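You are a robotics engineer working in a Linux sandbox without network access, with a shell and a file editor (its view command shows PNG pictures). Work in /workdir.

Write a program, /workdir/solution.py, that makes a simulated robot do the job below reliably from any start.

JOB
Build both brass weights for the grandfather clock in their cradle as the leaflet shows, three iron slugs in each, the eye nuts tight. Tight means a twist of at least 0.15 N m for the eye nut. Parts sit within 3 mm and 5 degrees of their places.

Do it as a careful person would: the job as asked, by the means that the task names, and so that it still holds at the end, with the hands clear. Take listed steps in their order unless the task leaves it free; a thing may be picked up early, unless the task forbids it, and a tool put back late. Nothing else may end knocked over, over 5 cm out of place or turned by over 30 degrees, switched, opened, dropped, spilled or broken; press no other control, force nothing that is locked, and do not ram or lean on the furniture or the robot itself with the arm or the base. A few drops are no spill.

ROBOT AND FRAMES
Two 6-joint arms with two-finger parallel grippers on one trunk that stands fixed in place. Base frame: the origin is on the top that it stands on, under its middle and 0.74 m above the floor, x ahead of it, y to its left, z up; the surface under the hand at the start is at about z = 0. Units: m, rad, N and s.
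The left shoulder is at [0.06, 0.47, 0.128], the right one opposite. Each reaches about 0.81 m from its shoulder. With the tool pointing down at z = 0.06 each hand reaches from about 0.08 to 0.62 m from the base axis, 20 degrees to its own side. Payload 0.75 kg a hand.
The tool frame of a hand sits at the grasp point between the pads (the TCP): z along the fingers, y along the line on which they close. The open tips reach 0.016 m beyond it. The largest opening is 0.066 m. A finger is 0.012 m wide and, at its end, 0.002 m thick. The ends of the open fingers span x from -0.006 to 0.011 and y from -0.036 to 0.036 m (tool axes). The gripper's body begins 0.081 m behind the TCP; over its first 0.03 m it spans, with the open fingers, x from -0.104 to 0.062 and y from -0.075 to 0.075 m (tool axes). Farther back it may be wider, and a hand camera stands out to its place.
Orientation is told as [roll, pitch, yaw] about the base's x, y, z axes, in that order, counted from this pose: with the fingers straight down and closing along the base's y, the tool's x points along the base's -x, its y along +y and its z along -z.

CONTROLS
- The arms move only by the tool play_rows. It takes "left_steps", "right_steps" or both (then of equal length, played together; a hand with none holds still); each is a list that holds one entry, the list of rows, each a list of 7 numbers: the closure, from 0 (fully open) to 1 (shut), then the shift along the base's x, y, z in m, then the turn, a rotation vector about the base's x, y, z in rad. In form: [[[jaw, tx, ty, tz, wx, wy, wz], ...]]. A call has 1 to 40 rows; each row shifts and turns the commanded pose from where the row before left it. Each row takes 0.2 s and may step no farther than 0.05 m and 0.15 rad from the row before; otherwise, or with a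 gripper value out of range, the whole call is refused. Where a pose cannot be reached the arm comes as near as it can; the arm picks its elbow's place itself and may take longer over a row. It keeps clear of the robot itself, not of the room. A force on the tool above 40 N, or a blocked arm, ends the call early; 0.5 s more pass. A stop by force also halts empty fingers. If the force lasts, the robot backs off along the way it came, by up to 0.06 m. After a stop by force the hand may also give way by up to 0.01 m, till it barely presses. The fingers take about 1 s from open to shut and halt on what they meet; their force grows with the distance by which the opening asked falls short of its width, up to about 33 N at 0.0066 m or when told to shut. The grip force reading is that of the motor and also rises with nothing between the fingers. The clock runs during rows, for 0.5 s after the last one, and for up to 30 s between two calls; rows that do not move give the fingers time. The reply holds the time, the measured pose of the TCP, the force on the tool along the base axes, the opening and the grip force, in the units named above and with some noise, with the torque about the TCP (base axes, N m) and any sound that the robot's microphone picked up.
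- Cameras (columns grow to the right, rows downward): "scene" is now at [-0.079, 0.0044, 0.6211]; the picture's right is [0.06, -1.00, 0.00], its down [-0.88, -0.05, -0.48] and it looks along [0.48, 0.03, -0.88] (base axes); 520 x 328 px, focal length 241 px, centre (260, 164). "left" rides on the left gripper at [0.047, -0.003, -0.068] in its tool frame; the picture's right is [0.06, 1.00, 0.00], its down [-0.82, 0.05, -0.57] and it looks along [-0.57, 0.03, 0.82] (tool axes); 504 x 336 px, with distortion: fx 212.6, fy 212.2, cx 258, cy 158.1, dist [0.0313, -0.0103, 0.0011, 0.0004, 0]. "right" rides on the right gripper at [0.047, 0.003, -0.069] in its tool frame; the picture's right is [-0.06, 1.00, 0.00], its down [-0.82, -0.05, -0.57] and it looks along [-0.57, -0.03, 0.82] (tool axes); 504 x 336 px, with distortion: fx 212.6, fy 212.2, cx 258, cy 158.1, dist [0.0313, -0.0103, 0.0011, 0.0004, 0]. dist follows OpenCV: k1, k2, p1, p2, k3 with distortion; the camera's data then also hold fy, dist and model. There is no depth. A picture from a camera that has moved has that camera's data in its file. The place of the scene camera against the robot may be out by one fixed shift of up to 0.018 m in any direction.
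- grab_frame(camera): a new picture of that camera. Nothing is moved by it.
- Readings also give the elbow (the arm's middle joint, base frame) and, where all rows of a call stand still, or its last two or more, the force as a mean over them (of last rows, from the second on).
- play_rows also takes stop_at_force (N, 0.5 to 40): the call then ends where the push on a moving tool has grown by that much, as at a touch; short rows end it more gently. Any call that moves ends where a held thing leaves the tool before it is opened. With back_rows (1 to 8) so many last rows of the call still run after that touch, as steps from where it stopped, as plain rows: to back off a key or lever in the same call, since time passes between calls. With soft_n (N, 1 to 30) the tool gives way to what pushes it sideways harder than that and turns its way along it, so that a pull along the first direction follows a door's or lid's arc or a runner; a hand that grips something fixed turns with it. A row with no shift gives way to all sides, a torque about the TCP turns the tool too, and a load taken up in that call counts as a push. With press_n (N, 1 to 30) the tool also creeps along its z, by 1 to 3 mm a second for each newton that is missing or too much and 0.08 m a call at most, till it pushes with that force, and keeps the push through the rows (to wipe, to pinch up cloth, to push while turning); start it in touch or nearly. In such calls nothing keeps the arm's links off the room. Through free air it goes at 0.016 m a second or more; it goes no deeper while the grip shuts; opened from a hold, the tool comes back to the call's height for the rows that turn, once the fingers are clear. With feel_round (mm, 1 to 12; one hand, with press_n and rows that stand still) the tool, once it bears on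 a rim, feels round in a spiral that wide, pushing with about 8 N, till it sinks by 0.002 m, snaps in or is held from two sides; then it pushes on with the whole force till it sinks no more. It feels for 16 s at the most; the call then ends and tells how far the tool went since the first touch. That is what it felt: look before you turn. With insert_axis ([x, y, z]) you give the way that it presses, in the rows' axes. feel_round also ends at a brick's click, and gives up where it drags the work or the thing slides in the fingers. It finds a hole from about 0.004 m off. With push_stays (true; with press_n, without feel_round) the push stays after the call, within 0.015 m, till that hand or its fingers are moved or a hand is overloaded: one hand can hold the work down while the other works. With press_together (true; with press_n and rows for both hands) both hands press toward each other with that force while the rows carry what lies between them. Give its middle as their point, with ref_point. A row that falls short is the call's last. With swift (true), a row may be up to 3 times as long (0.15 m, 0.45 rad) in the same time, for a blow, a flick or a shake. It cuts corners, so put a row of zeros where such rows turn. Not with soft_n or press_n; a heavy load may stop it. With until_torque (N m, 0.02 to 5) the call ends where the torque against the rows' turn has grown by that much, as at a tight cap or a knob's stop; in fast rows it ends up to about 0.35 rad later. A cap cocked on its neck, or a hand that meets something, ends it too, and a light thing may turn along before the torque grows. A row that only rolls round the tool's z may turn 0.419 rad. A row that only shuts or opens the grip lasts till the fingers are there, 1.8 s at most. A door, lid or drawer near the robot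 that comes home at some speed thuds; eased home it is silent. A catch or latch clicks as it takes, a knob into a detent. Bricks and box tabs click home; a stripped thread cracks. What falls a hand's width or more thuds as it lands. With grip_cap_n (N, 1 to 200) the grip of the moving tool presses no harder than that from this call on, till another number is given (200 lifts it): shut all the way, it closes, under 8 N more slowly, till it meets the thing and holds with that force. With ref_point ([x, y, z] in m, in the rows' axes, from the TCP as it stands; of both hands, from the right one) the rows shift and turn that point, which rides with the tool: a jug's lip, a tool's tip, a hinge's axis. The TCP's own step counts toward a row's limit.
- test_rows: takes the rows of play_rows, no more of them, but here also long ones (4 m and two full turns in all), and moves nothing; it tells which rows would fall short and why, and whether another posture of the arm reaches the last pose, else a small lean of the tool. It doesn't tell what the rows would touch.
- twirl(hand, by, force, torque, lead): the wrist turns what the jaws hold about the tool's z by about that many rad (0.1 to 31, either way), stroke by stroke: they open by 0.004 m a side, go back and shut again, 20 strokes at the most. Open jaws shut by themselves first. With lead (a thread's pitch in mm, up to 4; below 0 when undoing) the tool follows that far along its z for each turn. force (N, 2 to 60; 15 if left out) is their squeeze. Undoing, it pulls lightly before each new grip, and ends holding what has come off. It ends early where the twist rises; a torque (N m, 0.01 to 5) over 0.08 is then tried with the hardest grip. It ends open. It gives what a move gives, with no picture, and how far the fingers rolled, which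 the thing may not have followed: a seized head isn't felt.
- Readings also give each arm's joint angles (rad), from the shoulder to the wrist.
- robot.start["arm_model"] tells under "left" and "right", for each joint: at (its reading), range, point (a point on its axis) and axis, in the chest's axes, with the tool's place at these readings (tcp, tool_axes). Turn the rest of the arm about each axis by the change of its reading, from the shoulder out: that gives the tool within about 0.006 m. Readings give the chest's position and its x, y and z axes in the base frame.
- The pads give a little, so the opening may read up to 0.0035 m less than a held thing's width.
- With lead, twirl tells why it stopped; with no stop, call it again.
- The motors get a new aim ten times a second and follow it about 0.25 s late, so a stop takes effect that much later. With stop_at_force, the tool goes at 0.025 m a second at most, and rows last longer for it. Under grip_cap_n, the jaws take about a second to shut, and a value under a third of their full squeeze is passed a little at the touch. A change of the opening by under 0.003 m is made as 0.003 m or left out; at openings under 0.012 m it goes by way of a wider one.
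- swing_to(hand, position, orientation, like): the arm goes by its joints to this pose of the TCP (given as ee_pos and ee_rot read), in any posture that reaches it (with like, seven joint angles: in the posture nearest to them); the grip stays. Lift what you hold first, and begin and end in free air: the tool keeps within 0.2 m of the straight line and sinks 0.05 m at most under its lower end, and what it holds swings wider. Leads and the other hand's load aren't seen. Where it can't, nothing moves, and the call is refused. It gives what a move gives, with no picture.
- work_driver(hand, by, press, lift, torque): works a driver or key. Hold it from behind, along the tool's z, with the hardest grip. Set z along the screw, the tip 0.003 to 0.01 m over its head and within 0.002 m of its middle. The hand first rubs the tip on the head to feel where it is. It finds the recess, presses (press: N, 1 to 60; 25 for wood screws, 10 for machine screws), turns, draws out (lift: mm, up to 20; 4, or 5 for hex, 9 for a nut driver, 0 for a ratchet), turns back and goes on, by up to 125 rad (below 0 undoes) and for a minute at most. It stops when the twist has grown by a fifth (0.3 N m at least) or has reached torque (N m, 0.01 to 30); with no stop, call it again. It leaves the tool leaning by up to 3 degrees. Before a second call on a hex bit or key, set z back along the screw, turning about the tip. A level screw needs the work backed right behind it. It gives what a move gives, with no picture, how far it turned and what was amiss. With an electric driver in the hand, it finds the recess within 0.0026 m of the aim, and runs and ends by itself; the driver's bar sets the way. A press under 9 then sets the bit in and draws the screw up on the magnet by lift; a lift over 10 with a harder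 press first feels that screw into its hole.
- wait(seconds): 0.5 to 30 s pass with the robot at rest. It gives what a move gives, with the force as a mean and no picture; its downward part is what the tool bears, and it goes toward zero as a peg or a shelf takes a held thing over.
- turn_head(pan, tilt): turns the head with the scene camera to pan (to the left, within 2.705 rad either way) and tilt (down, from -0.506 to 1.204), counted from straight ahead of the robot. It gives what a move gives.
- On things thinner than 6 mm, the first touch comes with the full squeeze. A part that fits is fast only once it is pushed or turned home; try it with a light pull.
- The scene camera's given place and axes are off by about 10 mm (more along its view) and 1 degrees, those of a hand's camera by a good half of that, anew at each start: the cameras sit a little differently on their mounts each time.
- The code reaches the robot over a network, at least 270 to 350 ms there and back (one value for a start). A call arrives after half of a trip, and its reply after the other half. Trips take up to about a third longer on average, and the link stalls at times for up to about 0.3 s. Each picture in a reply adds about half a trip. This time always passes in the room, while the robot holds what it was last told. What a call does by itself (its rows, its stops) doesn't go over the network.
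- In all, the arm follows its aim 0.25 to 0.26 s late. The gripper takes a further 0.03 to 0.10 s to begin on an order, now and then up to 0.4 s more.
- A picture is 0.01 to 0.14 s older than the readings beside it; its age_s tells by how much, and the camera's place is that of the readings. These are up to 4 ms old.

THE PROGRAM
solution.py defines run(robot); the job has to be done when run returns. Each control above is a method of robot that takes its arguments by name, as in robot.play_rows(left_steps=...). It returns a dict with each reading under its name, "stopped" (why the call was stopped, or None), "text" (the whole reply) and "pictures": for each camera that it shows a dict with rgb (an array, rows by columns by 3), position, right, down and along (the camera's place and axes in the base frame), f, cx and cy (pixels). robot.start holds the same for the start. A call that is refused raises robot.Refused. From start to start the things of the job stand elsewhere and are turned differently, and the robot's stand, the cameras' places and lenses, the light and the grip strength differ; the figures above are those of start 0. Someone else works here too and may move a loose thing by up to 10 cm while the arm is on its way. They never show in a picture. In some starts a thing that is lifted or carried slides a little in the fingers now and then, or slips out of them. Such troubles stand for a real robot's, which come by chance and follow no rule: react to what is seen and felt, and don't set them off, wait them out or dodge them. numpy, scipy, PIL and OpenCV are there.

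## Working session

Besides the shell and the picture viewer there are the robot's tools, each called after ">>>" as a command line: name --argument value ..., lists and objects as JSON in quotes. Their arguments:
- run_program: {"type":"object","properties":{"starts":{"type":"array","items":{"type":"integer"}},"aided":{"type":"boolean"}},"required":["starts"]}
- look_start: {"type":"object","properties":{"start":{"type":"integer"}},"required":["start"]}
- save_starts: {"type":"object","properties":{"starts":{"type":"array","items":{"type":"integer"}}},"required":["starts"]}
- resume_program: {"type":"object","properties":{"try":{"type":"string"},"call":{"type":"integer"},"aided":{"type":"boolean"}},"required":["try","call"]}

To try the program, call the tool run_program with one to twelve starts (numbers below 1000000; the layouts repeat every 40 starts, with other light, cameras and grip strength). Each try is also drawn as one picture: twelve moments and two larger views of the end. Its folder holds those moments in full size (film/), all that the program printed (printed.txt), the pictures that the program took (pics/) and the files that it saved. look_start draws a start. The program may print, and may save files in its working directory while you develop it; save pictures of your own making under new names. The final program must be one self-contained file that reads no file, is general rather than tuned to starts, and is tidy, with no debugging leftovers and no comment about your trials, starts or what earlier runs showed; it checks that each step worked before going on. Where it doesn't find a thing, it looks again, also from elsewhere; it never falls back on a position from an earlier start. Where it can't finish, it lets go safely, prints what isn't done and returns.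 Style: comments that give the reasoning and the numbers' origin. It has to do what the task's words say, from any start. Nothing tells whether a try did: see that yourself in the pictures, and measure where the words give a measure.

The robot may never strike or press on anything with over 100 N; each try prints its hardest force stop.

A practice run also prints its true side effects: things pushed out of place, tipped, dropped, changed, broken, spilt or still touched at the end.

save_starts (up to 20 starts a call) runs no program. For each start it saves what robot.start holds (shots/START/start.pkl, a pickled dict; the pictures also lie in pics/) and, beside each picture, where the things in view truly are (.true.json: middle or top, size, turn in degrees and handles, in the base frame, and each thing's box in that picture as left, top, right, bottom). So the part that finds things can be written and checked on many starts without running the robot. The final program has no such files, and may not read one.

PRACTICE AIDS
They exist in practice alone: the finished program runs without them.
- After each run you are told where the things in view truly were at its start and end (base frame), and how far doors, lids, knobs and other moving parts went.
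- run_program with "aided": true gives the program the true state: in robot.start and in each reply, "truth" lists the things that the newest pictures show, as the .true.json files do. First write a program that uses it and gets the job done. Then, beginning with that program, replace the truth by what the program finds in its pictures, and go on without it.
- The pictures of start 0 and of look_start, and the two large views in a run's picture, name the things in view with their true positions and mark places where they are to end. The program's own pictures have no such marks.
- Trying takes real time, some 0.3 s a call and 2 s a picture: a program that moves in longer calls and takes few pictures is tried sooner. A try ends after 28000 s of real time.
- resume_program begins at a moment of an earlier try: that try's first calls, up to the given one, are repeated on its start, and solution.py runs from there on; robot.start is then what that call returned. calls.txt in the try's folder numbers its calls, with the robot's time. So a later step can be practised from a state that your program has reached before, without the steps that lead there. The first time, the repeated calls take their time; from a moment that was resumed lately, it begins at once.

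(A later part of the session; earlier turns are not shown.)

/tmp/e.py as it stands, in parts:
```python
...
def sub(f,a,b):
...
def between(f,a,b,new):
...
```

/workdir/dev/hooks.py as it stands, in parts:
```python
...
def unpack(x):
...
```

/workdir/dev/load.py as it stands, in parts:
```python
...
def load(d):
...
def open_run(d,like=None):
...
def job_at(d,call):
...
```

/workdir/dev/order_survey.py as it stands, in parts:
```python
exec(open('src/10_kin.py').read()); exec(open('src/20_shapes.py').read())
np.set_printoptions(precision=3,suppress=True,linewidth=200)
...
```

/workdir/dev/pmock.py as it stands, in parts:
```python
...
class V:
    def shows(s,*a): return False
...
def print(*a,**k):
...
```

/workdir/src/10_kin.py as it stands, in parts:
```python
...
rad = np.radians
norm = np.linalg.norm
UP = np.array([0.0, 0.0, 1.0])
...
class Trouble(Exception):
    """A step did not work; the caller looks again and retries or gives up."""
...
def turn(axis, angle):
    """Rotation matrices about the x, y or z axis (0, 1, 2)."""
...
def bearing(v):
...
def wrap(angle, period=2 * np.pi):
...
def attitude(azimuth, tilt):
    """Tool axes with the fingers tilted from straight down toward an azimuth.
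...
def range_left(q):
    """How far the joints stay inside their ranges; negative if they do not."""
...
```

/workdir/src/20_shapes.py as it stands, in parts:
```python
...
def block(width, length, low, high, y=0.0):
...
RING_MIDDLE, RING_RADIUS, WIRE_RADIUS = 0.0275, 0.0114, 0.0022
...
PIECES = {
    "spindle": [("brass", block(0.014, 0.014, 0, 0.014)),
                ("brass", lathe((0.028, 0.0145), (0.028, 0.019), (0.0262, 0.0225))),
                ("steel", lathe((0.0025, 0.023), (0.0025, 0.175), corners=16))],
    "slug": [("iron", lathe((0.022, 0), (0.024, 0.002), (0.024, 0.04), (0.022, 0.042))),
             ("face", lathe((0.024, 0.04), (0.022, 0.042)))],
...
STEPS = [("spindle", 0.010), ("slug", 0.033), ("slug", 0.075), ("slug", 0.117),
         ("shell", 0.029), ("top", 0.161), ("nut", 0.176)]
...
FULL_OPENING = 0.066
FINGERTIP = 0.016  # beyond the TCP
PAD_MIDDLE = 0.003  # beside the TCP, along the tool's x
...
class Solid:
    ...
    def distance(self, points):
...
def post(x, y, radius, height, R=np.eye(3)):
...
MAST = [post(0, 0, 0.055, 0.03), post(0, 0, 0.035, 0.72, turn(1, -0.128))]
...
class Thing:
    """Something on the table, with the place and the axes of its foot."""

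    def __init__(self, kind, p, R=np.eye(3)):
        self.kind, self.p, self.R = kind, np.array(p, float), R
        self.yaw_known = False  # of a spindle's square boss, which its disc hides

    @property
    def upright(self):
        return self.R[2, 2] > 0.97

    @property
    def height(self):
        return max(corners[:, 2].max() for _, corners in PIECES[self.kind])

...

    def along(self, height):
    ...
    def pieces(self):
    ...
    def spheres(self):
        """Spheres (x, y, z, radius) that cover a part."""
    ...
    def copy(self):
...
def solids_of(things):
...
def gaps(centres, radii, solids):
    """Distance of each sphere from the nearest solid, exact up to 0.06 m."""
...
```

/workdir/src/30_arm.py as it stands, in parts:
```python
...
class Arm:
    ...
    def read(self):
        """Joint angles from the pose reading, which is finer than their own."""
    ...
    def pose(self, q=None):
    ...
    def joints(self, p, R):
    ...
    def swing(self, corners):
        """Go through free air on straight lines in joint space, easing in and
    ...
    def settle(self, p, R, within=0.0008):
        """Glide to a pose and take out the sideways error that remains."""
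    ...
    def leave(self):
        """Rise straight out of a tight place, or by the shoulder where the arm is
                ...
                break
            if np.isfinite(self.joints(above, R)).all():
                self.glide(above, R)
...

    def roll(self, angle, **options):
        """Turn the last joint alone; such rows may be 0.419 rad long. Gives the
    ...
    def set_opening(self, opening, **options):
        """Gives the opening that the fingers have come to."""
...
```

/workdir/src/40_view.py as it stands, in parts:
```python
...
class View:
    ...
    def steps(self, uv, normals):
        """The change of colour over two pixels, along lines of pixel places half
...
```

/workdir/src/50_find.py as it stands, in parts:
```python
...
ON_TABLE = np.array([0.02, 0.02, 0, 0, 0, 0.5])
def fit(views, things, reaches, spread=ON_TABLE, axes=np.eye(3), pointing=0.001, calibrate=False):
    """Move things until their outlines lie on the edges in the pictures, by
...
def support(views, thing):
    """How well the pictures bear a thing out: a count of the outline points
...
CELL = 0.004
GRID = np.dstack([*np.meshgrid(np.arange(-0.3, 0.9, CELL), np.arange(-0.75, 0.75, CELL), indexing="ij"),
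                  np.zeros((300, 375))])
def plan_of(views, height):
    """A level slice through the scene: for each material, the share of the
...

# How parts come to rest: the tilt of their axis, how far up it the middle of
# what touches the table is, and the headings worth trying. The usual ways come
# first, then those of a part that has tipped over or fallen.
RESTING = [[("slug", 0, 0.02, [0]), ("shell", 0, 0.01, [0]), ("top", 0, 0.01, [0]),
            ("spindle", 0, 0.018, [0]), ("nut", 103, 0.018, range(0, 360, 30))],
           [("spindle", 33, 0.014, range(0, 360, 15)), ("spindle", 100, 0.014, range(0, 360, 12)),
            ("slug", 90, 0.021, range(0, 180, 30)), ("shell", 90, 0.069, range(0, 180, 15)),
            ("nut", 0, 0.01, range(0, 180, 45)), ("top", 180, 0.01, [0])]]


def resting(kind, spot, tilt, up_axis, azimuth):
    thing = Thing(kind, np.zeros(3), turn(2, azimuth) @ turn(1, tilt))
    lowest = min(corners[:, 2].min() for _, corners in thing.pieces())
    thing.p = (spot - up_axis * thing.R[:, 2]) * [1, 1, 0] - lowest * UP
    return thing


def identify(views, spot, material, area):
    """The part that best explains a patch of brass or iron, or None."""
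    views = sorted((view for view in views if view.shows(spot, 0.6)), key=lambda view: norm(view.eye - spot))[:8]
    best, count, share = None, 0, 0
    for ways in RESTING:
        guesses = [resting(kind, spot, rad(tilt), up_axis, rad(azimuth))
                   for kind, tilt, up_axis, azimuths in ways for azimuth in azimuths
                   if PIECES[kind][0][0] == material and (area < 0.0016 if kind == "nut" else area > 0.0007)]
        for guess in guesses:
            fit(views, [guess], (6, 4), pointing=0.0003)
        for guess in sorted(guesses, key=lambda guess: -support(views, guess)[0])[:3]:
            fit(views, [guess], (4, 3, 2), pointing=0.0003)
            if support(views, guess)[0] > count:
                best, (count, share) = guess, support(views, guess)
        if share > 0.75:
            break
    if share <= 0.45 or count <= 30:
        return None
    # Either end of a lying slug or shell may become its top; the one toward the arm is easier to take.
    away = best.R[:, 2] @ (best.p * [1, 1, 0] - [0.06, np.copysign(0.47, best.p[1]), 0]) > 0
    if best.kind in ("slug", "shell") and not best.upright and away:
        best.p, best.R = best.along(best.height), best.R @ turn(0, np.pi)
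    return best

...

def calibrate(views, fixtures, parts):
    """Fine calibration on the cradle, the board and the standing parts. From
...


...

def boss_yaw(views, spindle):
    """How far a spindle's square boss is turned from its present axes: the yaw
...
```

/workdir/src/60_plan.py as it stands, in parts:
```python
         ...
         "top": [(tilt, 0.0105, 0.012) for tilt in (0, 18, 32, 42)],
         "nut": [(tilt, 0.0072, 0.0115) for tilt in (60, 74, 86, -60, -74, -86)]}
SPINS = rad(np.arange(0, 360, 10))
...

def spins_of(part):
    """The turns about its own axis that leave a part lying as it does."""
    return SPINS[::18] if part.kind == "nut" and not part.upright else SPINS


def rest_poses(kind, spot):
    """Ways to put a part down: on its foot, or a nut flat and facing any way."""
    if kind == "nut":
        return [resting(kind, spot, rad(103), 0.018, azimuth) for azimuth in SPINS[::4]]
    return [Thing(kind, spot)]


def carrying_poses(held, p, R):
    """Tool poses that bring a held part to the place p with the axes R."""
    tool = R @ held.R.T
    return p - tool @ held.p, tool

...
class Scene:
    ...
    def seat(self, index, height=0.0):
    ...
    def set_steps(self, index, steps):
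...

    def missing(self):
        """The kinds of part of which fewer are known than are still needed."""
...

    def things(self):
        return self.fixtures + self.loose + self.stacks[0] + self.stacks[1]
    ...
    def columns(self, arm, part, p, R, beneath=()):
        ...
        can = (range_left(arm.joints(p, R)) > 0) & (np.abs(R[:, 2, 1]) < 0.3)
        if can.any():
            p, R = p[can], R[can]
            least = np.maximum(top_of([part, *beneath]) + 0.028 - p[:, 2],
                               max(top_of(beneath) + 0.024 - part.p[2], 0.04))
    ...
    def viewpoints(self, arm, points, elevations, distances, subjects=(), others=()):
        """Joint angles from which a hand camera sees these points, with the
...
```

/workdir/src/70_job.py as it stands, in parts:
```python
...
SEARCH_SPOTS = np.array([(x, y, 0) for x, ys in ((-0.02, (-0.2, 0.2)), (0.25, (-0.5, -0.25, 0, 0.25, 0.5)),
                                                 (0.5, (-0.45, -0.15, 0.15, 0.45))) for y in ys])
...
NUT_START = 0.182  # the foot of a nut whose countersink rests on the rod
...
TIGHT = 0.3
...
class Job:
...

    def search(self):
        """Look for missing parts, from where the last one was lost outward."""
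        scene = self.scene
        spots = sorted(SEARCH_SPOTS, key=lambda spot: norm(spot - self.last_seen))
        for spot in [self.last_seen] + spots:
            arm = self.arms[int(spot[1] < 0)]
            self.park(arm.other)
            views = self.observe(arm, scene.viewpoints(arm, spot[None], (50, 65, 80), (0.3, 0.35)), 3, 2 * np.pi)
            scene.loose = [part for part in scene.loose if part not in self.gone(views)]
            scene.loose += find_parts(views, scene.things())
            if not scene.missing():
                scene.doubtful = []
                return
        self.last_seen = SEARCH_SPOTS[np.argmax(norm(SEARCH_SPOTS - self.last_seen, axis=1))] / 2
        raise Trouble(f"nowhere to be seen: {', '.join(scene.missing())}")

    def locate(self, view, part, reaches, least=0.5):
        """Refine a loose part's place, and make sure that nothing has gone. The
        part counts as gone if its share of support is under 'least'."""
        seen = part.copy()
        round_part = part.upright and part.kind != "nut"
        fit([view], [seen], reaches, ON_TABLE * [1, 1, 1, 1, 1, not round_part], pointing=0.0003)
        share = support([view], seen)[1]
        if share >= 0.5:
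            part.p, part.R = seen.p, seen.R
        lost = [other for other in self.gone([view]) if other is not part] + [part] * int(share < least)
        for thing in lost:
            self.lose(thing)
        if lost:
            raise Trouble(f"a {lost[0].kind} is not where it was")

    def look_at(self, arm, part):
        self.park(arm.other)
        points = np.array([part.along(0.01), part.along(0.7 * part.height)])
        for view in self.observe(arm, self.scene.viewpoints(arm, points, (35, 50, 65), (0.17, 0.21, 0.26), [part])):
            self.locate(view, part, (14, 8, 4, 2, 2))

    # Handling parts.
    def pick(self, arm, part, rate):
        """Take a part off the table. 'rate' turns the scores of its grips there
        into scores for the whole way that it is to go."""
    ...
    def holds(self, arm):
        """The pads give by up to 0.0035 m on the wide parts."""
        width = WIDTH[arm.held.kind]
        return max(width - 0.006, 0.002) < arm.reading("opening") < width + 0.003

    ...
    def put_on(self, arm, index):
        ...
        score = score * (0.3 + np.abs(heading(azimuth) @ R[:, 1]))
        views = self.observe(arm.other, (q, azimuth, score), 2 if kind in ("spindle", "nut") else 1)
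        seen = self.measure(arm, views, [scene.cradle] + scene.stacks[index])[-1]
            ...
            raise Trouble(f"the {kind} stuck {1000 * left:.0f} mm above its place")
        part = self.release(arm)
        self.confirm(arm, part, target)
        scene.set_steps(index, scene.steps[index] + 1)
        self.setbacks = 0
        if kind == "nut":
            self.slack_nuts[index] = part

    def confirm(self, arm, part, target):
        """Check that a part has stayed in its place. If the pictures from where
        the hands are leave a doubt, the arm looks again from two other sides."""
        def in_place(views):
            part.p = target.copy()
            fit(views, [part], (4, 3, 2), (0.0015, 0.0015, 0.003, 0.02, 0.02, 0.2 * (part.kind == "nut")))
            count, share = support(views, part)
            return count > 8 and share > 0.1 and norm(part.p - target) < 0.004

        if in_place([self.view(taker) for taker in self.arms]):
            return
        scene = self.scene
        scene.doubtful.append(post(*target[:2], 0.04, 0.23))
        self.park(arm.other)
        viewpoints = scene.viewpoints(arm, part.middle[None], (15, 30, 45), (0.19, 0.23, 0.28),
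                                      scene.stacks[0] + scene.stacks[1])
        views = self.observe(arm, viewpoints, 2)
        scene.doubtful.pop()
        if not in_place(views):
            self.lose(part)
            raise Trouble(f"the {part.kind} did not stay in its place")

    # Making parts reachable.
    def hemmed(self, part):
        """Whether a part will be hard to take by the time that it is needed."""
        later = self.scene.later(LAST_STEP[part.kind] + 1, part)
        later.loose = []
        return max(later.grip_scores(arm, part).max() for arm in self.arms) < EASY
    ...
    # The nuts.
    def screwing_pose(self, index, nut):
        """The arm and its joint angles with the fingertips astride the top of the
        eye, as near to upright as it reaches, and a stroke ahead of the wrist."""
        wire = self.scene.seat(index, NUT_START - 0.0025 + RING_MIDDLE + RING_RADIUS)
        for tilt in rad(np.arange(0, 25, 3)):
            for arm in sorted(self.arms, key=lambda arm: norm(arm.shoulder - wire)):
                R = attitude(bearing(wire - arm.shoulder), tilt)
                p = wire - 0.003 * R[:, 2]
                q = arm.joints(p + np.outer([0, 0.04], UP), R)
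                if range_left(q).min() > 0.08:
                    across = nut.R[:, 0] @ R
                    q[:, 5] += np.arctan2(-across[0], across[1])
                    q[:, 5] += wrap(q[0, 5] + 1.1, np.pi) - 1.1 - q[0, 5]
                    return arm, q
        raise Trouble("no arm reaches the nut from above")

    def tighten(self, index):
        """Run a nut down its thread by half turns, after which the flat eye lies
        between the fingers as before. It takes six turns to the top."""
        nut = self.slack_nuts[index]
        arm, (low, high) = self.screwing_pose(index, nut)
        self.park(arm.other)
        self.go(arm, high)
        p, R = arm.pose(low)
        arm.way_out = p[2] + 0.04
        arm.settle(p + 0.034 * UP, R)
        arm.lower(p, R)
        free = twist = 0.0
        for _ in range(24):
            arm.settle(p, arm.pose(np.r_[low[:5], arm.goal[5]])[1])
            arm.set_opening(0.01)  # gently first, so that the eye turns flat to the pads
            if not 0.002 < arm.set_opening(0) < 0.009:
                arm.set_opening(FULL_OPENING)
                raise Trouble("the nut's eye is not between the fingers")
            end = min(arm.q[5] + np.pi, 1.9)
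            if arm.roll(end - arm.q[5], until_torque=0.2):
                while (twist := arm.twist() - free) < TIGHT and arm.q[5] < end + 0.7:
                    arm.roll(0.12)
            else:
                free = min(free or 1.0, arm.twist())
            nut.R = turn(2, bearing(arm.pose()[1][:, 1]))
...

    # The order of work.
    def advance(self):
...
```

```bash
cd /workdir && python - <<'EOF'
exec(open('dev/load.py').read())
for run,c in (('033_start116',(260,262)),('033_start116',(655,657))):
    L=open_run(run); print([(m[0],m[5],m[6],m[7]) for m in L['moves'] if c[0]<=m[0]<=c[1]])
import os
o=[(round(m[7],4),r,m[0]) for r in os.listdir('runs') if r[:3] in('032','033') and r not in('032_start48','033_start89') for m in pickle.load(open('runs/%s/log.pkl'%r,'rb'))['moves'] if m[6]==1 and m[7]<0.0026]
print(sorted(o)[:12])
EOF
python - <<'EOF'
exec(open('/tmp/e.py').read())
# finding
between('50_find.py','# How parts come to rest:','def calibrate(','''# How parts come to rest: the tilt of their axis, how far up it the middle of
# what touches the ground is, and the headings worth trying. The usual ways come
# first, then those of a part that has tipped over, then those of a part that
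# leans on something, where the fit may change its tilt and height as well.
ANY_WAY = np.array([0.02, 0.02, 0.01, 0.2, 0.2, 0.5])
RESTING = [(ON_TABLE, [("slug", 0, 0.02, [0]), ("shell", 0, 0.01, [0]), ("top", 0, 0.01, [0]),
                       ("spindle", 0, 0.018, [0]), ("nut", 103, 0.018, range(0, 360, 30))]),
           (ON_TABLE, [("spindle", 33, 0.014, range(0, 360, 15)), ("spindle", 100, 0.014, range(0, 360, 12)),
                       ("slug", 90, 0.021, range(0, 180, 30)), ("shell", 90, 0.069, range(0, 180, 15)),
                       ("nut", 0, 0.01, range(0, 180, 45))]),
           (ANY_WAY, [("spindle", 16, 0.016, range(0, 360, 45)), ("spindle", 50, 0.014, range(0, 360, 20)),
                      ("spindle", 72, 0.014, range(0, 360, 15)), ("spindle", 88, 0.014, range(0, 360, 15)),
                      ("slug", 25, 0.02, range(0, 360, 60)), ("top", 25, 0.01, range(0, 360, 60)),
                      ("shell", 75, 0.069, range(0, 360, 20)), ("nut", 75, 0.018, range(0, 360, 45))])]


def resting(kind, spot, tilt, up_axis, azimuth):
    thing = Thing(kind, np.zeros(3), turn(2, azimuth) @ turn(1, tilt))
    thing.p = spot - up_axis * thing.R[:, 2] * [1, 1, 0] - thing.lowest * UP
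    return thing


def identify(views, spot, material, area):
    """The part that best explains a patch of brass or iron, or None. A less
    usual way to rest has to be clearly better."""
    views = sorted((view for view in views if view.shows(spot, 0.6)), key=lambda view: norm(view.eye - spot))[:8]
    best, count, share = None, 0, 0
    for spread, ways in RESTING:
        guesses = [resting(kind, spot, rad(tilt), up_axis, rad(azimuth))
                   for kind, tilt, up_axis, azimuths in ways for azimuth in azimuths
                   if PIECES[kind][0][0] == material and (area < 0.0016 if kind == "nut" else area > 0.0007)]
        for guess in guesses:
            fit(views, [guess], (6, 4), spread, pointing=0.0003)
        to_beat = 1.2 * count
        for guess in sorted(guesses, key=lambda guess: -support(views, guess)[0])[:3]:
            fit(views, [guess], (4, 3, 2), spread, pointing=0.0003)
            if support(views, guess)[0] > max(count, to_beat) and guess.lowest > -0.004:
                best, (count, share) = guess, support(views, guess)
        if share > 0.75 and best.kind != "top":  # which a leaning spindle's disc passes for
            break
    if share <= 0.45 or count <= 30:
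        return None
    # Either end of a lying slug or shell may become its top; the one toward the arm is easier to take.
    away = best.R[:, 2] @ (best.p * [1, 1, 0] - [0.06, np.copysign(0.47, best.p[1]), 0]) > 0
    if best.kind in ("slug", "shell") and best.R[2, 2] < 0.15 and away:
        best.p, best.R = best.along(best.height), best.R @ turn(0, np.pi)
    best.yaw_known = best.kind == "nut"
    return best


def find_parts(views, known, blocks=()):
    """All parts on the table, or on one of these blocks, that the views show,
    but for the known things."""
    ground = GRID.copy()
    for thing in blocks:
        ground[thing.solids()[0].distance(GRID) < 0.002, 2] = thing.height
    points, parts = ground + 0.011 * UP, []
    plan = plan_of(views, points[..., 2:])
    solids = solids_of(thing for thing in known if thing not in blocks) + MAST
    clear = gaps(points, np.zeros(1), solids + [post(0.06, y, 0.09, 0.1) for y in (-0.47, 0.47)]) > 0.002
    clear &= (plan["seen"] > 1.5) & (ndimage.uniform_filter(plan["table"] + (ground[..., 2] > 0), 30) > 0.25)
    for material in ("brass", "iron"):
        patches = ndimage.binary_fill_holes(clear & (plan[material] > 0.5))
        while True:
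            density = ndimage.gaussian_filter(patches * 1.0, 0.014 / CELL)
            if density.max() < 0.12:
                break
            labels, _ = ndimage.label(patches)
            peak = np.unravel_index((density * patches).argmax(), density.shape)
            patch = labels == labels[peak]
            near = patch & (norm(GRID - GRID[peak], axis=-1) < 0.04)
            level = ground[peak] * UP
            part = identify(views, GRID[near].mean(0) + level, material, near.sum() * CELL**2)
            if part is None and patch.sum() > 1.3 * near.sum():
                part = identify(views, GRID[patch].mean(0) + level, material, patch.sum() * CELL**2)
            if part is not None and gaps(part.spheres()[:, :3], np.zeros(1), solids).min() > 0.004:
                parts.append(part)
                solids += part.solids()
                patches &= gaps(points, np.zeros(1), part.solids()) > 0.008
            patches &= ~near | (norm(GRID - GRID[peak], axis=-1) > 0.03)
    return parts


''')
sub('20_shapes.py','''    @property
    def middle(self):''','''    @property
    def lowest(self):
        return min(corners[:, 2].min() for _, corners in self.pieces())

    @property
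    def middle(self):''')
sub('20_shapes.py',"# of a spindle's square boss, which its disc hides","# of a nut's eye, or of a spindle's square boss, which its disc hides")
sub('20_shapes.py','FINGERTIP = 0.016','EMPTY = 0.001  # the most that shut fingers read with nothing between them\nFINGERTIP = 0.016')
# planning
sub('60_plan.py','(60, 74, 86, -60, -74, -86)','(60, 74, 86, -60, -74, -86, 0, 30)')
between('60_plan.py','def spins_of(part):','def carrying_poses','''def spins_of(part):
    """The turns about its own axis that make no difference to a grip on a part.
    A lying nut is taken across its eye, a standing one flat to it."""
    if part.kind == "nut" and (part.yaw_known or not part.upright):
        return SPINS[9 * part.upright::18]
    return SPINS


def rest_poses(kind, spot):
    """Ways to put a part down: on its foot, or a nut flat and facing any way."""
    lying = [resting(kind, spot, rad(103), 0.018, azimuth) for azimuth in SPINS[::4] if kind == "nut"]
    return lying + [Thing(kind, spot)]


''')
between('60_plan.py','    def missing(self):','    def things(self):','''    def needed(self):
        return Counter(kind for steps in self.steps for kind, _ in STEPS[steps:])

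    def missing(self):
        """The kinds of part of which fewer are known than are still needed."""
        return list(self.needed() - Counter(part.kind for part in self.loose))

    def surplus(self):
        """The parts of a kind of which there seem to be too many."""
        kinds = Counter(part.kind for part in self.loose) - self.needed()
        return [part for part in self.loose if part.kind in kinds]

''')
sub('60_plan.py','''        if can.any():
            p, R = p[can], R[can]
''','''        if not beneath and part.lowest > 0.008:  # it has landed on the cradle or the board
            beneath = [min(self.fixtures[:2], key=lambda block: block.solids()[0].distance(part.p))]
        if can.any():
            p, R = p[can], R[can]
''')
# job
sub('70_job.py','max(width - 0.006, 0.002)','max(width - 0.006, EMPTY)')
sub('70_job.py','"""The pads give by up to 0.0035 m on the wide parts."""','"""The pads give by up to 0.0035 m."""')
between('70_job.py','    def search(self):','    def look_at(self','''    def search(self):
        """Look for missing parts: in their own place if they were lost above it,
        then from where the last one was lost outward."""
        scene = self.scene
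        for index in (0, 1):
            kind = STEPS[min(scene.steps[index], len(STEPS) - 1)][0]
            near = norm(self.last_seen - scene.seat(index)) < 0.04 or self.setbacks > 1
            if near and kind in scene.missing() and scene.steps[index] == min(scene.steps):
                self.examine(index)
        for part in scene.surplus():  # one of them was taken for what it is not
            self.lose(part)
        for spot in [self.last_seen] + sorted(SEARCH_SPOTS, key=lambda spot: norm(spot - self.last_seen)):
            if not scene.missing():
                break
            arm = self.arms[int(spot[1] < 0)]
            self.park(arm.other)
            views = self.observe(arm, scene.viewpoints(arm, spot[None], (50, 65, 80), (0.3, 0.35)), 3, 2 * np.pi)
            scene.loose = [part for part in scene.loose if part not in self.gone(views)]
            scene.loose += find_parts(views, scene.things(), scene.fixtures[:2])
        if scene.missing():
            self.last_seen = SEARCH_SPOTS[np.argmax(norm(SEARCH_SPOTS - self.last_seen, axis=1))] / 2
            raise Trouble(f"nowhere to be seen: {', '.join(scene.missing())}")
        scene.doubtful = []

    def locate(self, view, part, reaches, least):
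        """Refine a loose part's place, and make sure that nothing has gone. The
        part counts as gone if its share of support is under 'least'. The fit may
        raise it a little, as the camera's height is only known to a millimetre."""
        seen = part.copy()
        round_part = part.upright and part.kind != "nut"
        fit([view], [seen], reaches, (0.02, 0.02, 0.0004, 0, 0, 0 if round_part else 0.5), pointing=0.0003)
        share = support([view], seen)[1]
        if share >= 0.45:
            part.p[:2], part.R = seen.p[:2], seen.R
        lost = [other for other in self.gone([view]) if other is not part] + [part] * int(share < least)
        for thing in lost:
            self.lose(thing)
        if lost:
            raise Trouble(f"a {lost[0].kind} is not where it was")

''')
sub('70_job.py','''            self.locate(view, part, (14, 8, 4, 2, 2))
''','''            # A part that stands in a shadow shows poorly; a search has then just found it.
            self.locate(view, part, (14, 8, 4, 2, 2), least=max(0.45 - 0.15 * self.setbacks, 0))
''')
sub('70_job.py','''        views = self.observe(arm.other, (q, azimuth, score), 2 if kind in ("spindle", "nut") else 1)''','''        views = self.observe(arm.other, (q, azimuth, score), 1 if kind in ("slug", "shell") else 2)''')
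between('70_job.py','''        part = self.release(arm)
        self.confirm(''','    # Making parts reachable.','''        part = self.release(arm)
        if not (self.accept(index, [self.view(taker) for taker in self.arms]) or self.examine(index)):
            self.lose(part)
            raise Trouble(f"the {kind} did not stay in its place")

    def accept(self, index, views):
        """Count a weight's next part as put on if the pictures show it there."""
        scene, (kind, height) = self.scene, STEPS[self.scene.steps[index]]
        part = find_seated(views, kind, scene.seat(index, NUT_START if kind == "nut" else height))
        if part:
            scene.set_steps(index, scene.steps[index] + 1)
            self.setbacks = 0
            if kind == "nut":
                self.slack_nuts[index] = part
        return bool(part)

    def examine(self, index):
        """Look from two sides whether a weight's next part is on it."""
        kind, height = STEPS[self.scene.steps[index]]
        return self.accept(index, self.side_views(Thing(kind, self.scene.seat(index, height))))

    def side_views(self, part):
        """Two pictures of a part in its place on a weight."""
        scene = self.scene
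        arm = self.arms[int(part.p[1] < 0) ^ self.setbacks % 2]
        scene.doubtful.append(post(*part.p[:2], 0.04, 0.23))
        try:
            self.park(arm.other)
            return self.observe(arm, scene.viewpoints(arm, part.middle[None], (15, 30, 45), (0.19, 0.23, 0.28),
                                                      scene.stacks[0] + scene.stacks[1]), 2)
        finally:
            scene.doubtful.pop()

''')
sub('50_find.py','def boss_yaw(','''def find_seated(views, kind, place):
    """A part that the pictures show upright within 0.004 m of a place, or None."""
    parts = [Thing(kind, place, turn(2, yaw)) for yaw in rad(np.arange(0, 180, 20 if kind == "nut" else 180))]
    for part in parts:
        fit(views, [part], (4, 3, 2), (0.0015, 0.0015, 0.003, 0.02, 0.02, 0.2 * (kind == "nut")))
    part = max(parts, key=lambda part: support(views, part)[0])
    count, share = support(views, part)
    return part if count > 8 and share > 0.4 and norm(part.p - place) < 0.004 else None


def boss_yaw(''')
between('70_job.py','    def screwing_pose(','    # The order of work.','''    def screwing_pose(self, index, nut):
        """The arm and its joint angles with the fingertips astride the top of the
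        eye, as near to upright as it reaches, and a stroke ahead of the wrist."""
        wire = self.scene.seat(index, NUT_START - 0.0025 + RING_MIDDLE + RING_RADIUS)
        for tilt in rad(np.arange(0, 25, 2)):
            for arm in sorted(self.arms, key=lambda arm: norm(arm.shoulder - wire)):
                R = attitude(bearing(wire - arm.shoulder), tilt)
                q = arm.joints(wire - 0.003 * R[:, 2], R)
                if range_left(q) > 0.03:
                    across = nut.R[:, 0] @ R
                    q[5] = wrap(q[5] + np.arctan2(-across[0], across[1]) + 1.1, np.pi) - 1.1
                    return arm, q
        raise Trouble("no arm reaches the nut from above")

    def tighten(self, index):
        """Screw a nut down, and check by sight that it has come down on the top.
        After a failure the next try begins by looking whether it is still there."""
        scene, nut = self.scene, self.slack_nuts[index]
        if self.setbacks:
            nut.p = scene.seat(index, (NUT_START + STEPS[-1][1]) / 2)
            if not (seen := find_seated(self.side_views(nut), "nut", nut.p)):
                del self.slack_nuts[index]
                scene.set_steps(index, len(STEPS) - 1)
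                self.lose(nut)
                raise Trouble("a nut is no longer on its rod")
            nut.R = seen.R
        arm, low = self.screwing_pose(index, nut)
        p, R = arm.pose(low)
        self.park(arm.other)
        # The arm may be at full stretch, so it comes down by the shoulder.
        self.go(arm, low - 0.04 / norm((p - arm.shoulder)[:2]) * np.eye(6)[1])
        arm.way_out = p[2] + 0.04
        arm.swing([low])
        twist = self.screw(arm, low)
        arm.leave()
        nut.p = scene.seat(index, STEPS[-1][1])
        seen = find_seated(self.side_views(nut), "nut", nut.p)
        if not seen or seen.p[2] > nut.p[2] + 0.0025:
            raise Trouble("a nut has not come down on its top")
        del self.slack_nuts[index]
        self.setbacks = 0
        print(f"Nut {index + 1} took {twist:.2f} N m.")

    def screw(self, arm, low):
        """Run a nut down its thread by half turns, after which the flat eye lies
        between the fingers as before. It takes six turns to the top. A slanting
        hand may bind in a stroke, so the nut only counts as tight when it holds
        against a fresh grip as well. Gives the twist that it has held."""
        friction, snug = 0.0, False
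        for _ in range(30):
            arm.settle(arm.pose(low)[0], arm.pose(np.r_[low[:5], arm.goal[5]])[1])
            arm.set_opening(0.01)  # gently first, so that the eye turns flat to the pads
            if not EMPTY < arm.set_opening(0) < 0.009:
                arm.set_opening(FULL_OPENING)
                raise Trouble("the nut's eye is not between the fingers")
            end, twist = arm.q[5] if snug else min(arm.q[5] + np.pi, 1.9), 0.0
            if snug or arm.roll(end - arm.q[5], until_torque=0.2):
                for _ in range(int((min(end, 1.9) + 0.7 - arm.q[5]) / 0.12)):
                    arm.roll(0.12)
                    if (twist := arm.twist() - friction) >= TIGHT:
                        break
            else:
                friction = min(friction or 1.0, arm.twist())
            arm.set_opening(0.046)
            if snug and twist >= TIGHT:
                return twist
            snug, back = twist >= TIGHT, arm.q[5] - np.pi
            if back > -2.4 and arm.roll(-np.pi):
                arm.roll(back - arm.q[5])
        raise Trouble("the nut does not get tight")

''')
sub('30_arm.py','if np.isfinite(self.joints(above, R)).all():','if range_left(self.joints(above, R)) > -0.05:')
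EOF
sed -i 's/if fn in (.measure., .locate., .in_place., .inspect.)/if fn in ("measure", "locate", "find_seated")/; s/for _n in (.pick., .put_on./for _n in ("examine", "pick", "put_on"/' dev/hooks.py
sed -i 's/^Job.confirm=.*/find_seated=lambda v,k,p:Thing(k,p)/' dev/pmock.py
cat > /tmp/f1.py <<'EOF'
exec(open('dev/load.py').read())
import os
# positives: pictures after release; negatives: the same pictures, asking for the part that comes next
P={};N={}
def best(views,kind,place):
    parts=[Thing(kind,place,turn(2,yaw)) for yaw in rad(np.arange(0,180,20 if kind=="nut" else 180))]
    for part in parts: fit(views,[part],(4,3,2),(0.0015,0.0015,0.003,0.02,0.02,0.2*(kind=="nut")))
    part=max(parts,key=lambda part:support(views,part)[0]); return *support(views,part),1000*norm(part.p-place)
for run in [r for r in sorted(os.listdir('runs')) if r[:3] in('032','033') and r not in('032_start48','033_start89','033_start88')]:
    L=open_run(run); sc=job_at(run,min(L['checks'])).scene
    for ev in L['events']:
        if ev[0]=='in_place':
            t=unpack(ev[2]); V=L['views'](ev[1]); i=int(norm(sc.seat(1)-t.p)<norm(sc.seat(0)-t.p)); s=int(np.argmin([abs(h-t.p[2])+(k!=t.kind) for k,h in STEPS]))
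            H=lambda s:NUT_START if s==6 else STEPS[s][1]
            P.setdefault(t.kind,[]).append(best(V,t.kind,sc.seat(i,H(s))))
            if s<6: N.setdefault(STEPS[s+1][0],[]).append(best(V,STEPS[s+1][0],sc.seat(i,H(s+1))))
for k in P:
    a=np.array(P[k]); print(k,'pos count',a[:,0].min().round(),'share',np.percentile(a[:,1],[0,10,50]).round(2),'dist',np.percentile(a[:,2],[50,90,100]).round(1))
    if k in N: a=np.array(N[k]); a=a[(a[:,0]>8)&(a[:,2]<4)]; print('    neg',len(N[k]),np.sort(a[:,1])[-6:].round(2))
EOF
OMP_NUM_THREADS=1 python /tmp/f1.py & OMP_NUM_THREADS=1 python dev/ev_survey.py runs/033_start{89,67,45} runs/032_start82; wait
```

```text
[(261, 'slug', 1.0, 0.0), (262, None, 0.0, 0.066)]
[(656, 'top', 1.0, 0.0), (657, None, 0.0, 0.0655)]
[(0.0, '032_start73', 67), (0.0, '032_start73', 562), (0.0, '032_start82', 670), (0.0, '033_start116', 261), (0.0, '033_start116', 656), (0.0016, '033_start88', 105), (0.0019, '033_start72', 819), (0.0019, '033_start72', 841), (0.0019, '033_start72', 949), (0.0019, '033_start72', 970), (0.002, '032_start73', 748), (0.0021, '033_start72', 941)]
spindle pos count 119.0 share [0.81 0.9  0.94] dist [1.3 2.2 2.9]
slug pos count 34.0 share [0.64 0.77 0.87] dist [1.5 2.3 2.8]
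    neg 77 []
shell pos count 46.0 share [0.81 0.85 0.91] dist [1.2 2.  2.8]
    neg 23 [0.14]
top pos count 42.0 share [0.5  0.62 0.76] dist [1.8 2.4 2.6]
    neg 23 [0.45]
nut pos count 28.0 share [0.75 0.8  0.86] dist [0.8 1.3 1.7]
    neg 22 [0.26 0.33 0.33]
runs/033_start89 lm 0.97 t 2.1 43.5 0.9 n 14 14 of 14 minsup 0.85 gauge [-0.0081 -0.0029  0.    ] {'l': ([0.3, 0.4, 0.2], [0.2, 0.1, 0.2]), 'r': ([-0.1, -0.0, 0.6], [0.1, 0.2, 0.2])}
      spindle spindle [0.421 0.289 0.004] [-0.6 -0.7  1.2] 45.5 0.92
      leaflet leaflet [ 0.628 -0.138  0.   ] [ 3.5 -0.5  0. ] 0.0 0
runs/033_start67 lm 0.92 t 2.2 34.0 0.8 n 13 14 of 14 minsup 0.76 gauge [-0.0006 -0.0038  0.    ] {'l': ([-0.1, 0.5, 0.7], [0.1, 0.1, 0.1]), 'r': ([0.2, -0.2, 0.5], [0.2, 0.1, 0.2])}
      nut nut [ 0.487 -0.321  0.011] [1.2 3.3 0.3] 6.6 0.92
      leaflet leaflet [ 0.644 -0.018  0.   ] [2.4 0.5 0. ] 0.0 0
runs/033_start45 lm 0.98 t 2.1 38.2 0.9 n 14 14 of 14 minsup 0.86 gauge [0.0022 0.0004 0.    ] {'l': ([0.1, 0.3, -0.5], [0.1, 0.2, 0.4]), 'r': ([-0.0, 0.4, -0.2], [0.0, 0.1, 0.1])}
      nut nut [ 0.32  -0.468  0.011] [-1.3 -2.   0.3] 4.2 0.95
      nut nut [ 0.543 -0.34   0.011] [ 0.5 -1.6  0.3] 0.9 0.95
runs/032_start82 lm 0.96 t 2.1 35.8 0.8 n 14 14 of 14 minsup 0.75 gauge [0.0031 0.0026 0.    ] {'l': ([-0.1, -0.1, 0.2], [0.2, 0.1, 0.1]), 'r': ([-0.0, 0.1, 0.3], [0.3, 0.1, 0.1])}
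      spindle spindle [0.188 0.488 0.004] [-0.1 -1.7  1.2] 0.1 0.96
      nut nut [ 0.199 -0.378  0.011] [-1.7 -0.8  0.3] 0.9 0.96
      leaflet leaflet [0.624 0.018 0.   ] [ 3.1 -0.4  0. ] 0.0 0
```

```bash
cd /workdir && ls src dev && wc -l src/*.py && cat mk.sh && cat dev/pmock.py
```

```text
dev:
an1.pkl
an1.py
an10.py
an2.py
an3.py
an4.py
an5.py
an6.py
an7.py
an8.py
an9.py
base0.py
base1.py
base2.py
base3.py
base4.py
base5.py
dbg1.py
dbg2.py
design_survey.py
dims.py
ev_boss.py
ev_fix.py
ev_held.py
ev_left.py
ev_moves.py
ev_nut.py
ev_nut2.py
ev_plan.py
ev_reach.py
ev_sup.py
ev_survey.py
exp_drag.py
exp_nut.py
exp_stack.py
exp_step.py
exp_top.py
fit.py
fric.py
fric2.py
full.py
geo.py
hooks.py
kin.py
kin_old.py
load.py
mock.py
mockdev.py
order_survey.py
pmock.py
shapes_old.py
sheet.py
tail.sh

src:
10_kin.py
20_shapes.py
30_arm.py
40_view.py
50_find.py
60_plan.py
70_job.py
   121 src/10_kin.py
   192 src/20_shapes.py
   251 src/30_arm.py
   172 src/40_view.py
   356 src/50_find.py
   309 src/60_plan.py
   623 src/70_job.py
  2024 total
#!/bin/bash
# mk.sh [dev] [extra python]
cd /workdir; cat src/*.py > solution.py
if [ "$1" = dev ]; then cat dev/hooks.py >> solution.py; echo "$2" >> solution.py; fi
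python -m py_compile solution.py && wc -l solution.py
# planning-only mock: perfect arms, no pictures
exec(open('dev/load.py').read())
sys.path.insert(0,'.'); from tools_truth import things as tt
import os,traceback
src=open('dev/mock.py').read(); exec(src[src.index('def layout'):src.index("if __name__")])
UNCARRIED=(0,0); FRICTION=FRICTION*0
for k in WEIGHT: WEIGHT[k]=0
def survey(self):
    for a in self.arms: a.swing([PARK])
    c=self.robot.fix[0].p; g=GRID
    self.scene=Scene([t.copy() for t in self.robot.fix],[t.copy() for t in self.robot.parts],(g[...,0]>-.2)&(g[...,0]<c[0]+.45)&(np.abs(g[...,1])<.7))
Job.survey=survey
class V:
    def shows(s,*a): return False
Job.view=lambda j,a:V()
Job.locate=lambda *a,**k:None
Job.measure=lambda j,a,v,r=():r
find_seated=lambda v,k,p:Thing(k,p)
def search(j):
    j.scene.loose=[t.copy() for t in j.robot.parts if gaps(t.middle[None],np.zeros(1),j.scene.cradle.solids()[:1])[0]>0.004 and t.p[2]<0.028]; j.scene.doubtful=[]
Job.search=search
boss_yaw=lambda v,t:RANDOM.uniform(-.78,.78)
Job.tighten_=Job.tighten
def tighten(j,i):
    arm,(lo,hi)=j.screwing_pose(i,j.slack_nuts[i]); j.park(arm.other); j.go(arm,hi); del j.slack_nuts[i]
Job.tighten=tighten
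if hasattr(Job,'inspect'): Job.inspect=lambda j:None
Mock.pic=lambda s,k:(lambda p,R:dict(position=p+R@s.mount[0],**dict(zip(('right','down','along'),(R@s.mount[1]).T))))(*s.pose[k])
NOWAY=[0]
_r=Scene.route
def route(s,a,g):
    w=_r(s,a,g); NOWAY[0]+=w is None; return w
Scene.route=route
MOST_SETBACKS=2
for name in ('relay','drag'):
    def wrapf(f,name=name):
        def g(self,*a):
            r=f(self,*a)
            if r: print('%s %s@%d'%(name[0],a[0].kind[:3],min(self.scene.steps)),end=';')
            return r
        return g
    setattr(Job,name,wrapf(getattr(Job,name)))
Job.report=lambda j:print(' ->',j.scene.steps,end='')
_print=print
def print(*a,**k):
    k.setdefault('end',' | '); _print(*[str(x).replace('Trying again, as ','T:') for x in a],**k)
if __name__=='__main__':
  for n in map(int,sys.argv[1:]):
    if layout(n) is None or len(layout(n)[1])<14: _print(n,'incomplete'); continue
    t0=time.time(); m=Mock(n); print('L',n,end=' '); NOWAY[0]=0
    try: run(m)
    except Exception: traceback.print_exc()
    _print('  clock',int(m.clock),'cpu',int(time.time()-t0),'noway',NOWAY[0],'worst',m.worst[0],flush=True)
```

```bash
cd /workdir && cat dev/hooks.py
```

```text
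# ---- dev only
import pickle, time, traceback, sys
np.set_printoptions(precision=4, suppress=True, linewidth=220)
DIAG = open('diag.txt', 'w')
class Recorder:
    def __init__(s, robot):
        s.robot, s.start, s.Refused = robot, robot.start, robot.Refused
        s.last = robot.start; s.n = 0; s.pics = []; s.truth = robot.start.get('truth'); s.tag = ''; s.events = []; s.checks = {}; s.moves = []; s.extra = {}
    def __getattr__(s, name):
        def call(**kw):
            r = getattr(s.robot, name)(**kw); s.n += 1
            if r.get('truth') is not None: s.truth = r['truth']
            if name == 'grab_frame':
                P = dict(r['pictures'][kw['camera']]); P['png'] = cv2.imencode('.png', P.pop('rgb'))[1]
                s.pics.append(dict(side=kw['camera'], P=P, call=s.n, tag=s.tag, truth=r.get('truth')))
            else:
                s.last = r
                if r.get('stopped'): diag('STOP', r['stopped'][:150])
                t = r.get('text', '')
                for line in t.split('\n'):
                    if any(w in line for w in ('sound', 'thud', 'click', 'crack', 'short')): diag('TEXT', line[:160])
            return r
        return call
    def save(s):
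        st = {k: v for k, v in s.start.items() if k != 'pictures'}
        st['pictures'] = {c: {k: v for k, v in P.items() if k != 'rgb'} for c, P in s.start.get('pictures', {}).items()}
        pickle.dump(dict(start=st, pics=s.pics, events=s.events, checks=s.checks, moves=s.moves, **s.extra), open('log.pkl', 'wb'))
REC = None
def diag(*a): print(REC.n, int(REC.last.get('clock', 0)), *a, file=DIAG, flush=True)
def mm(v): return np.round(np.asarray(v) * 1000, 1).tolist()
_KIND = {'weight spindle': 'spindle', 'iron slug': 'slug', 'brass shell': 'shell', 'brass top': 'top', 'eye nut': 'nut'}
def versus(t, views):
    c = [x for v in views for x in REC.pics[v.number]['truth'] or [] if _KIND.get(x['name']) == t.kind]
    if not c: return ''
    x = min(c[::-1], key=lambda x: norm(np.array(x['centre']) - t.middle))
    return 'err %s tilt %.1f/%s yaw %.1f/%s' % (mm(t.middle - x['centre']), np.degrees(np.arccos(min(1, t.R[2, 2]))), x['tilt'], np.degrees(bearing(t.R[:, 0])), x['yaw'])
def pack(t): return t and (t.kind, t.p.copy(), t.R.copy(), t.yaw_known)
def unpack(x):
    if not x: return None
    t = Thing(*x[:3]); t.yaw_known = x[3]; return t
def packv(views): return [(v.number, v.screens) for v in views]
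def hook(owner, name):
    def deco(f):
        old = getattr(owner, name) if owner else globals()[name]
        def new(*a, **k): return f(old, *a, **k)
        setattr(owner, name, new) if owner else globals().__setitem__(name, new)
    return deco
@hook(Job, 'view')
def _(old, job, arm):
    v = old(job, arm); v.number = len(REC.pics) - 1; return v
@hook(None, 'support')
def _(old, views, t):
    r = old(views, t); fn = sys._getframe(3).f_code.co_name if sys._getframe(2).f_code.co_name == 'new' else sys._getframe(2).f_code.co_name
    if fn in ("measure", "locate", "find_seated"):
        diag('  ', fn, t.kind, mm(t.p), 'sup %.0f %.2f' % r, 'pics', [v.number for v in views], versus(t, views)); REC.events.append((fn, packv(views), pack(t)))
    return r
@hook(Job, 'measure')
def _(old, job, arm, views, references=()):
    before = arm.held.copy(); REC.events.append(('before', packv(views), pack(before.carried_by(*arm.pose())), arm.pose(), [pack(t) for t in references]))
    r = old(job, arm, views, references)
    diag('   in hand moved', mm(arm.held.middle - before.middle), np.degrees(to_rotvec(arm.held.R @ before.R.T)).round(1), 'refs', [mm(a.along(a.height) - b.along(b.height)) for a, b in zip(r, references)]); return r
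@hook(None, 'fit_held')
def _(old, views, *a):
    r = old(views, *a); diag('   measure', r[1].kind, mm(r[1].p), 'share %.2f' % r[0], 'pics', [v.number for v in views], versus(r[1], views)); REC.events.append(('measure', packv(views), pack(r[1]))); return r
@hook(None, 'boss_yaw')
def _(old, views, t):
    REC.events.append(('boss', packv(views), pack(t))); y = old(views, t); u = t.copy(); u.R = u.R @ turn(2, y); diag('   boss', versus(u, views)); return y
@hook(Arm, 'lower')
def _(old, arm, p, R, *a, **k):
    n = REC.n; arm.trace = []; t0 = arm.trailing(); left = old(arm, p, R, *a, **k); e = arm.pose()[0] - p
    diag('   lower', arm.side, 'give %.2f' % (1000 * arm.give()), 'left', mm(left), 'err', mm(e), 'calls', REC.n - n, ' '.join('%.1f:%.1f,%.1f/%.0f' % (*(1000 * (x - p))[[2, 0, 1]], 1000 * (t - t0)) for x, t in arm.trace)); arm.trace = None; return left
@hook(Arm, 'glide')
def _(old, arm, *a, **k):
    old(arm, *a, **k)
    if getattr(arm, 'trace', None) is not None: arm.trace.append((arm.pose()[0], arm.trailing()))
@hook(Arm, 'play')
def _(old, arm, rows, **k):
    r = old(arm, rows, **k); REC.moves.append((REC.n, arm.side, arm.command.copy(), arm.goal.copy(), arm.q, arm.held and arm.held.kind, arm.jaw, float(arm.reading('opening')), np.r_[arm.reading('ft_force'), arm.reading('wrist_torque')])); return r
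@hook(Arm, 'roll')
def _(old, arm, angle, **k):
    r = old(arm, angle, **k); diag('   roll %.2f q6 %.2f twist %.2f open %.4f' % (angle, arm.q[5], arm.twist(), arm.reading('opening')), mm(arm.pose()[0] - arm.pose(arm.goal)[0])); return r
def _tell(name):
    @hook(Job, name)
    def _(old, job, *a):
        diag(name.upper(), *[getattr(x, 'side', None) or (x.kind + str(mm(x.p)) if isinstance(x, Thing) else x if isinstance(x, int) else '') for x in a])
        try: return old(job, *a)
        except Trouble as e: diag('TROUBLE', e); raise
for _n in ("examine", "pick", "put_on", 'relay', 'drag', 'search', 'set_aside', 'tighten', 'recover', 'find_boss'): _tell(_n)
@hook(Job, 'release')
def _(old, job, arm):
    h = arm.held; diag('   release', h.kind, 'finger tilt %.0f' % np.degrees(np.arccos(-h.R[2, 2])), 'open', float(arm.reading('opening')), 'q', arm.q.round(2)); return old(job, arm)
def checkpoint(job):
    s = job.scene
    REC.checks[REC.n] = dict(fix=[pack(t) for t in s.fixtures], loose=[pack(t) for t in s.loose], steps=list(s.steps), ground=s.ground, slack={i: pack(t) for i, t in job.slack_nuts.items()},
        arms=[dict(held=pack(a.held), table=a.lens.table, free=np.packbits(a.lens.free), **{k: copy.deepcopy(getattr(a, k)) for k in ('errors', 'jaw', 'mount', 'way_out', 'command', 'goal', 'trim', 'sliding', 'trail')},
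                   reply={k: v for k, v in a.reply.items() if k not in ('pictures', 'text', 'truth', 'arm_model')}) for a in job.arms])
    diag('CHECKPOINT', s.steps)
for _n in ('advance', 'tighten'):
    @hook(Job, _n)
    def _(old, job, *a): checkpoint(job); return old(job, *a)
def restore(robot, C):
    job = Job.__new__(Job); job.robot = robot; job.arms = []
    for side, d in zip(('left', 'right'), C['arms']):
        a = Arm.__new__(Arm); a.robot, a.side, a.shoulder = robot, side, np.array([0.06, 0.47 if side == 'left' else -0.47, 0.128])
        for k in ('errors', 'jaw', 'mount', 'way_out', 'command', 'goal', 'trim', 'sliding', 'reply'): setattr(a, k, d[k])
        a.trail = d.get('trail', [PARK]); a.held = unpack(d['held']); a.lens = Lens.__new__(Lens); a.lens.table = d['table']; a.lens.free = np.unpackbits(d['free'])[:336 * 504].reshape(336, 504) > 0; job.arms.append(a)
    job.arms[0].other, job.arms[1].other = job.arms[::-1]
    job.scene = Scene([unpack(t) for t in C['fix']], [unpack(t) for t in C['loose']], np.ones(GRID.shape[:2], bool)); job.scene.ground = C['ground']
    for i in (0, 1): job.scene.set_steps(i, C['steps'][i])
    job.slack_nuts = {i: unpack(t) for i, t in C['slack'].items()}; job.last_seen = np.zeros(3); job.setbacks = 0
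    return job
@hook(Job, 'survey')
def _(old, job):
    old(job); s = job.scene; T = [x for e in REC.pics for x in e['truth'] or []]
    diag('SURVEY', len(s.loose), 'missing', s.missing(), 'cradle', mm(s.cradle.p), 'cpu %.0f' % time.process_time())
    if T: diag('   errs', [(t.kind, mm(min((t.middle - x['centre'] for x in T if _KIND.get(x['name']) == t.kind), key=norm, default=0))) for t in s.loose])
RESUME = None
_run = run
def run(robot):
    global REC
    REC = robot = Recorder(robot)
    try:
        if not RESUME: return _run(robot)
        job = restore(robot, pickle.load(open('/workdir/runs/%s/log.pkl' % RESUME[0], 'rb'))['checks'][RESUME[1]])
        try: job.build()
        except Trouble as e: print('Giving up', e)
        job.finish(); job.report()
    except Exception: print(traceback.format_exc()[-1500:])
    finally: robot.save(); print('clock', robot.last.get('clock'), 'calls', robot.n, 'cpu %.0f' % time.process_time())
```

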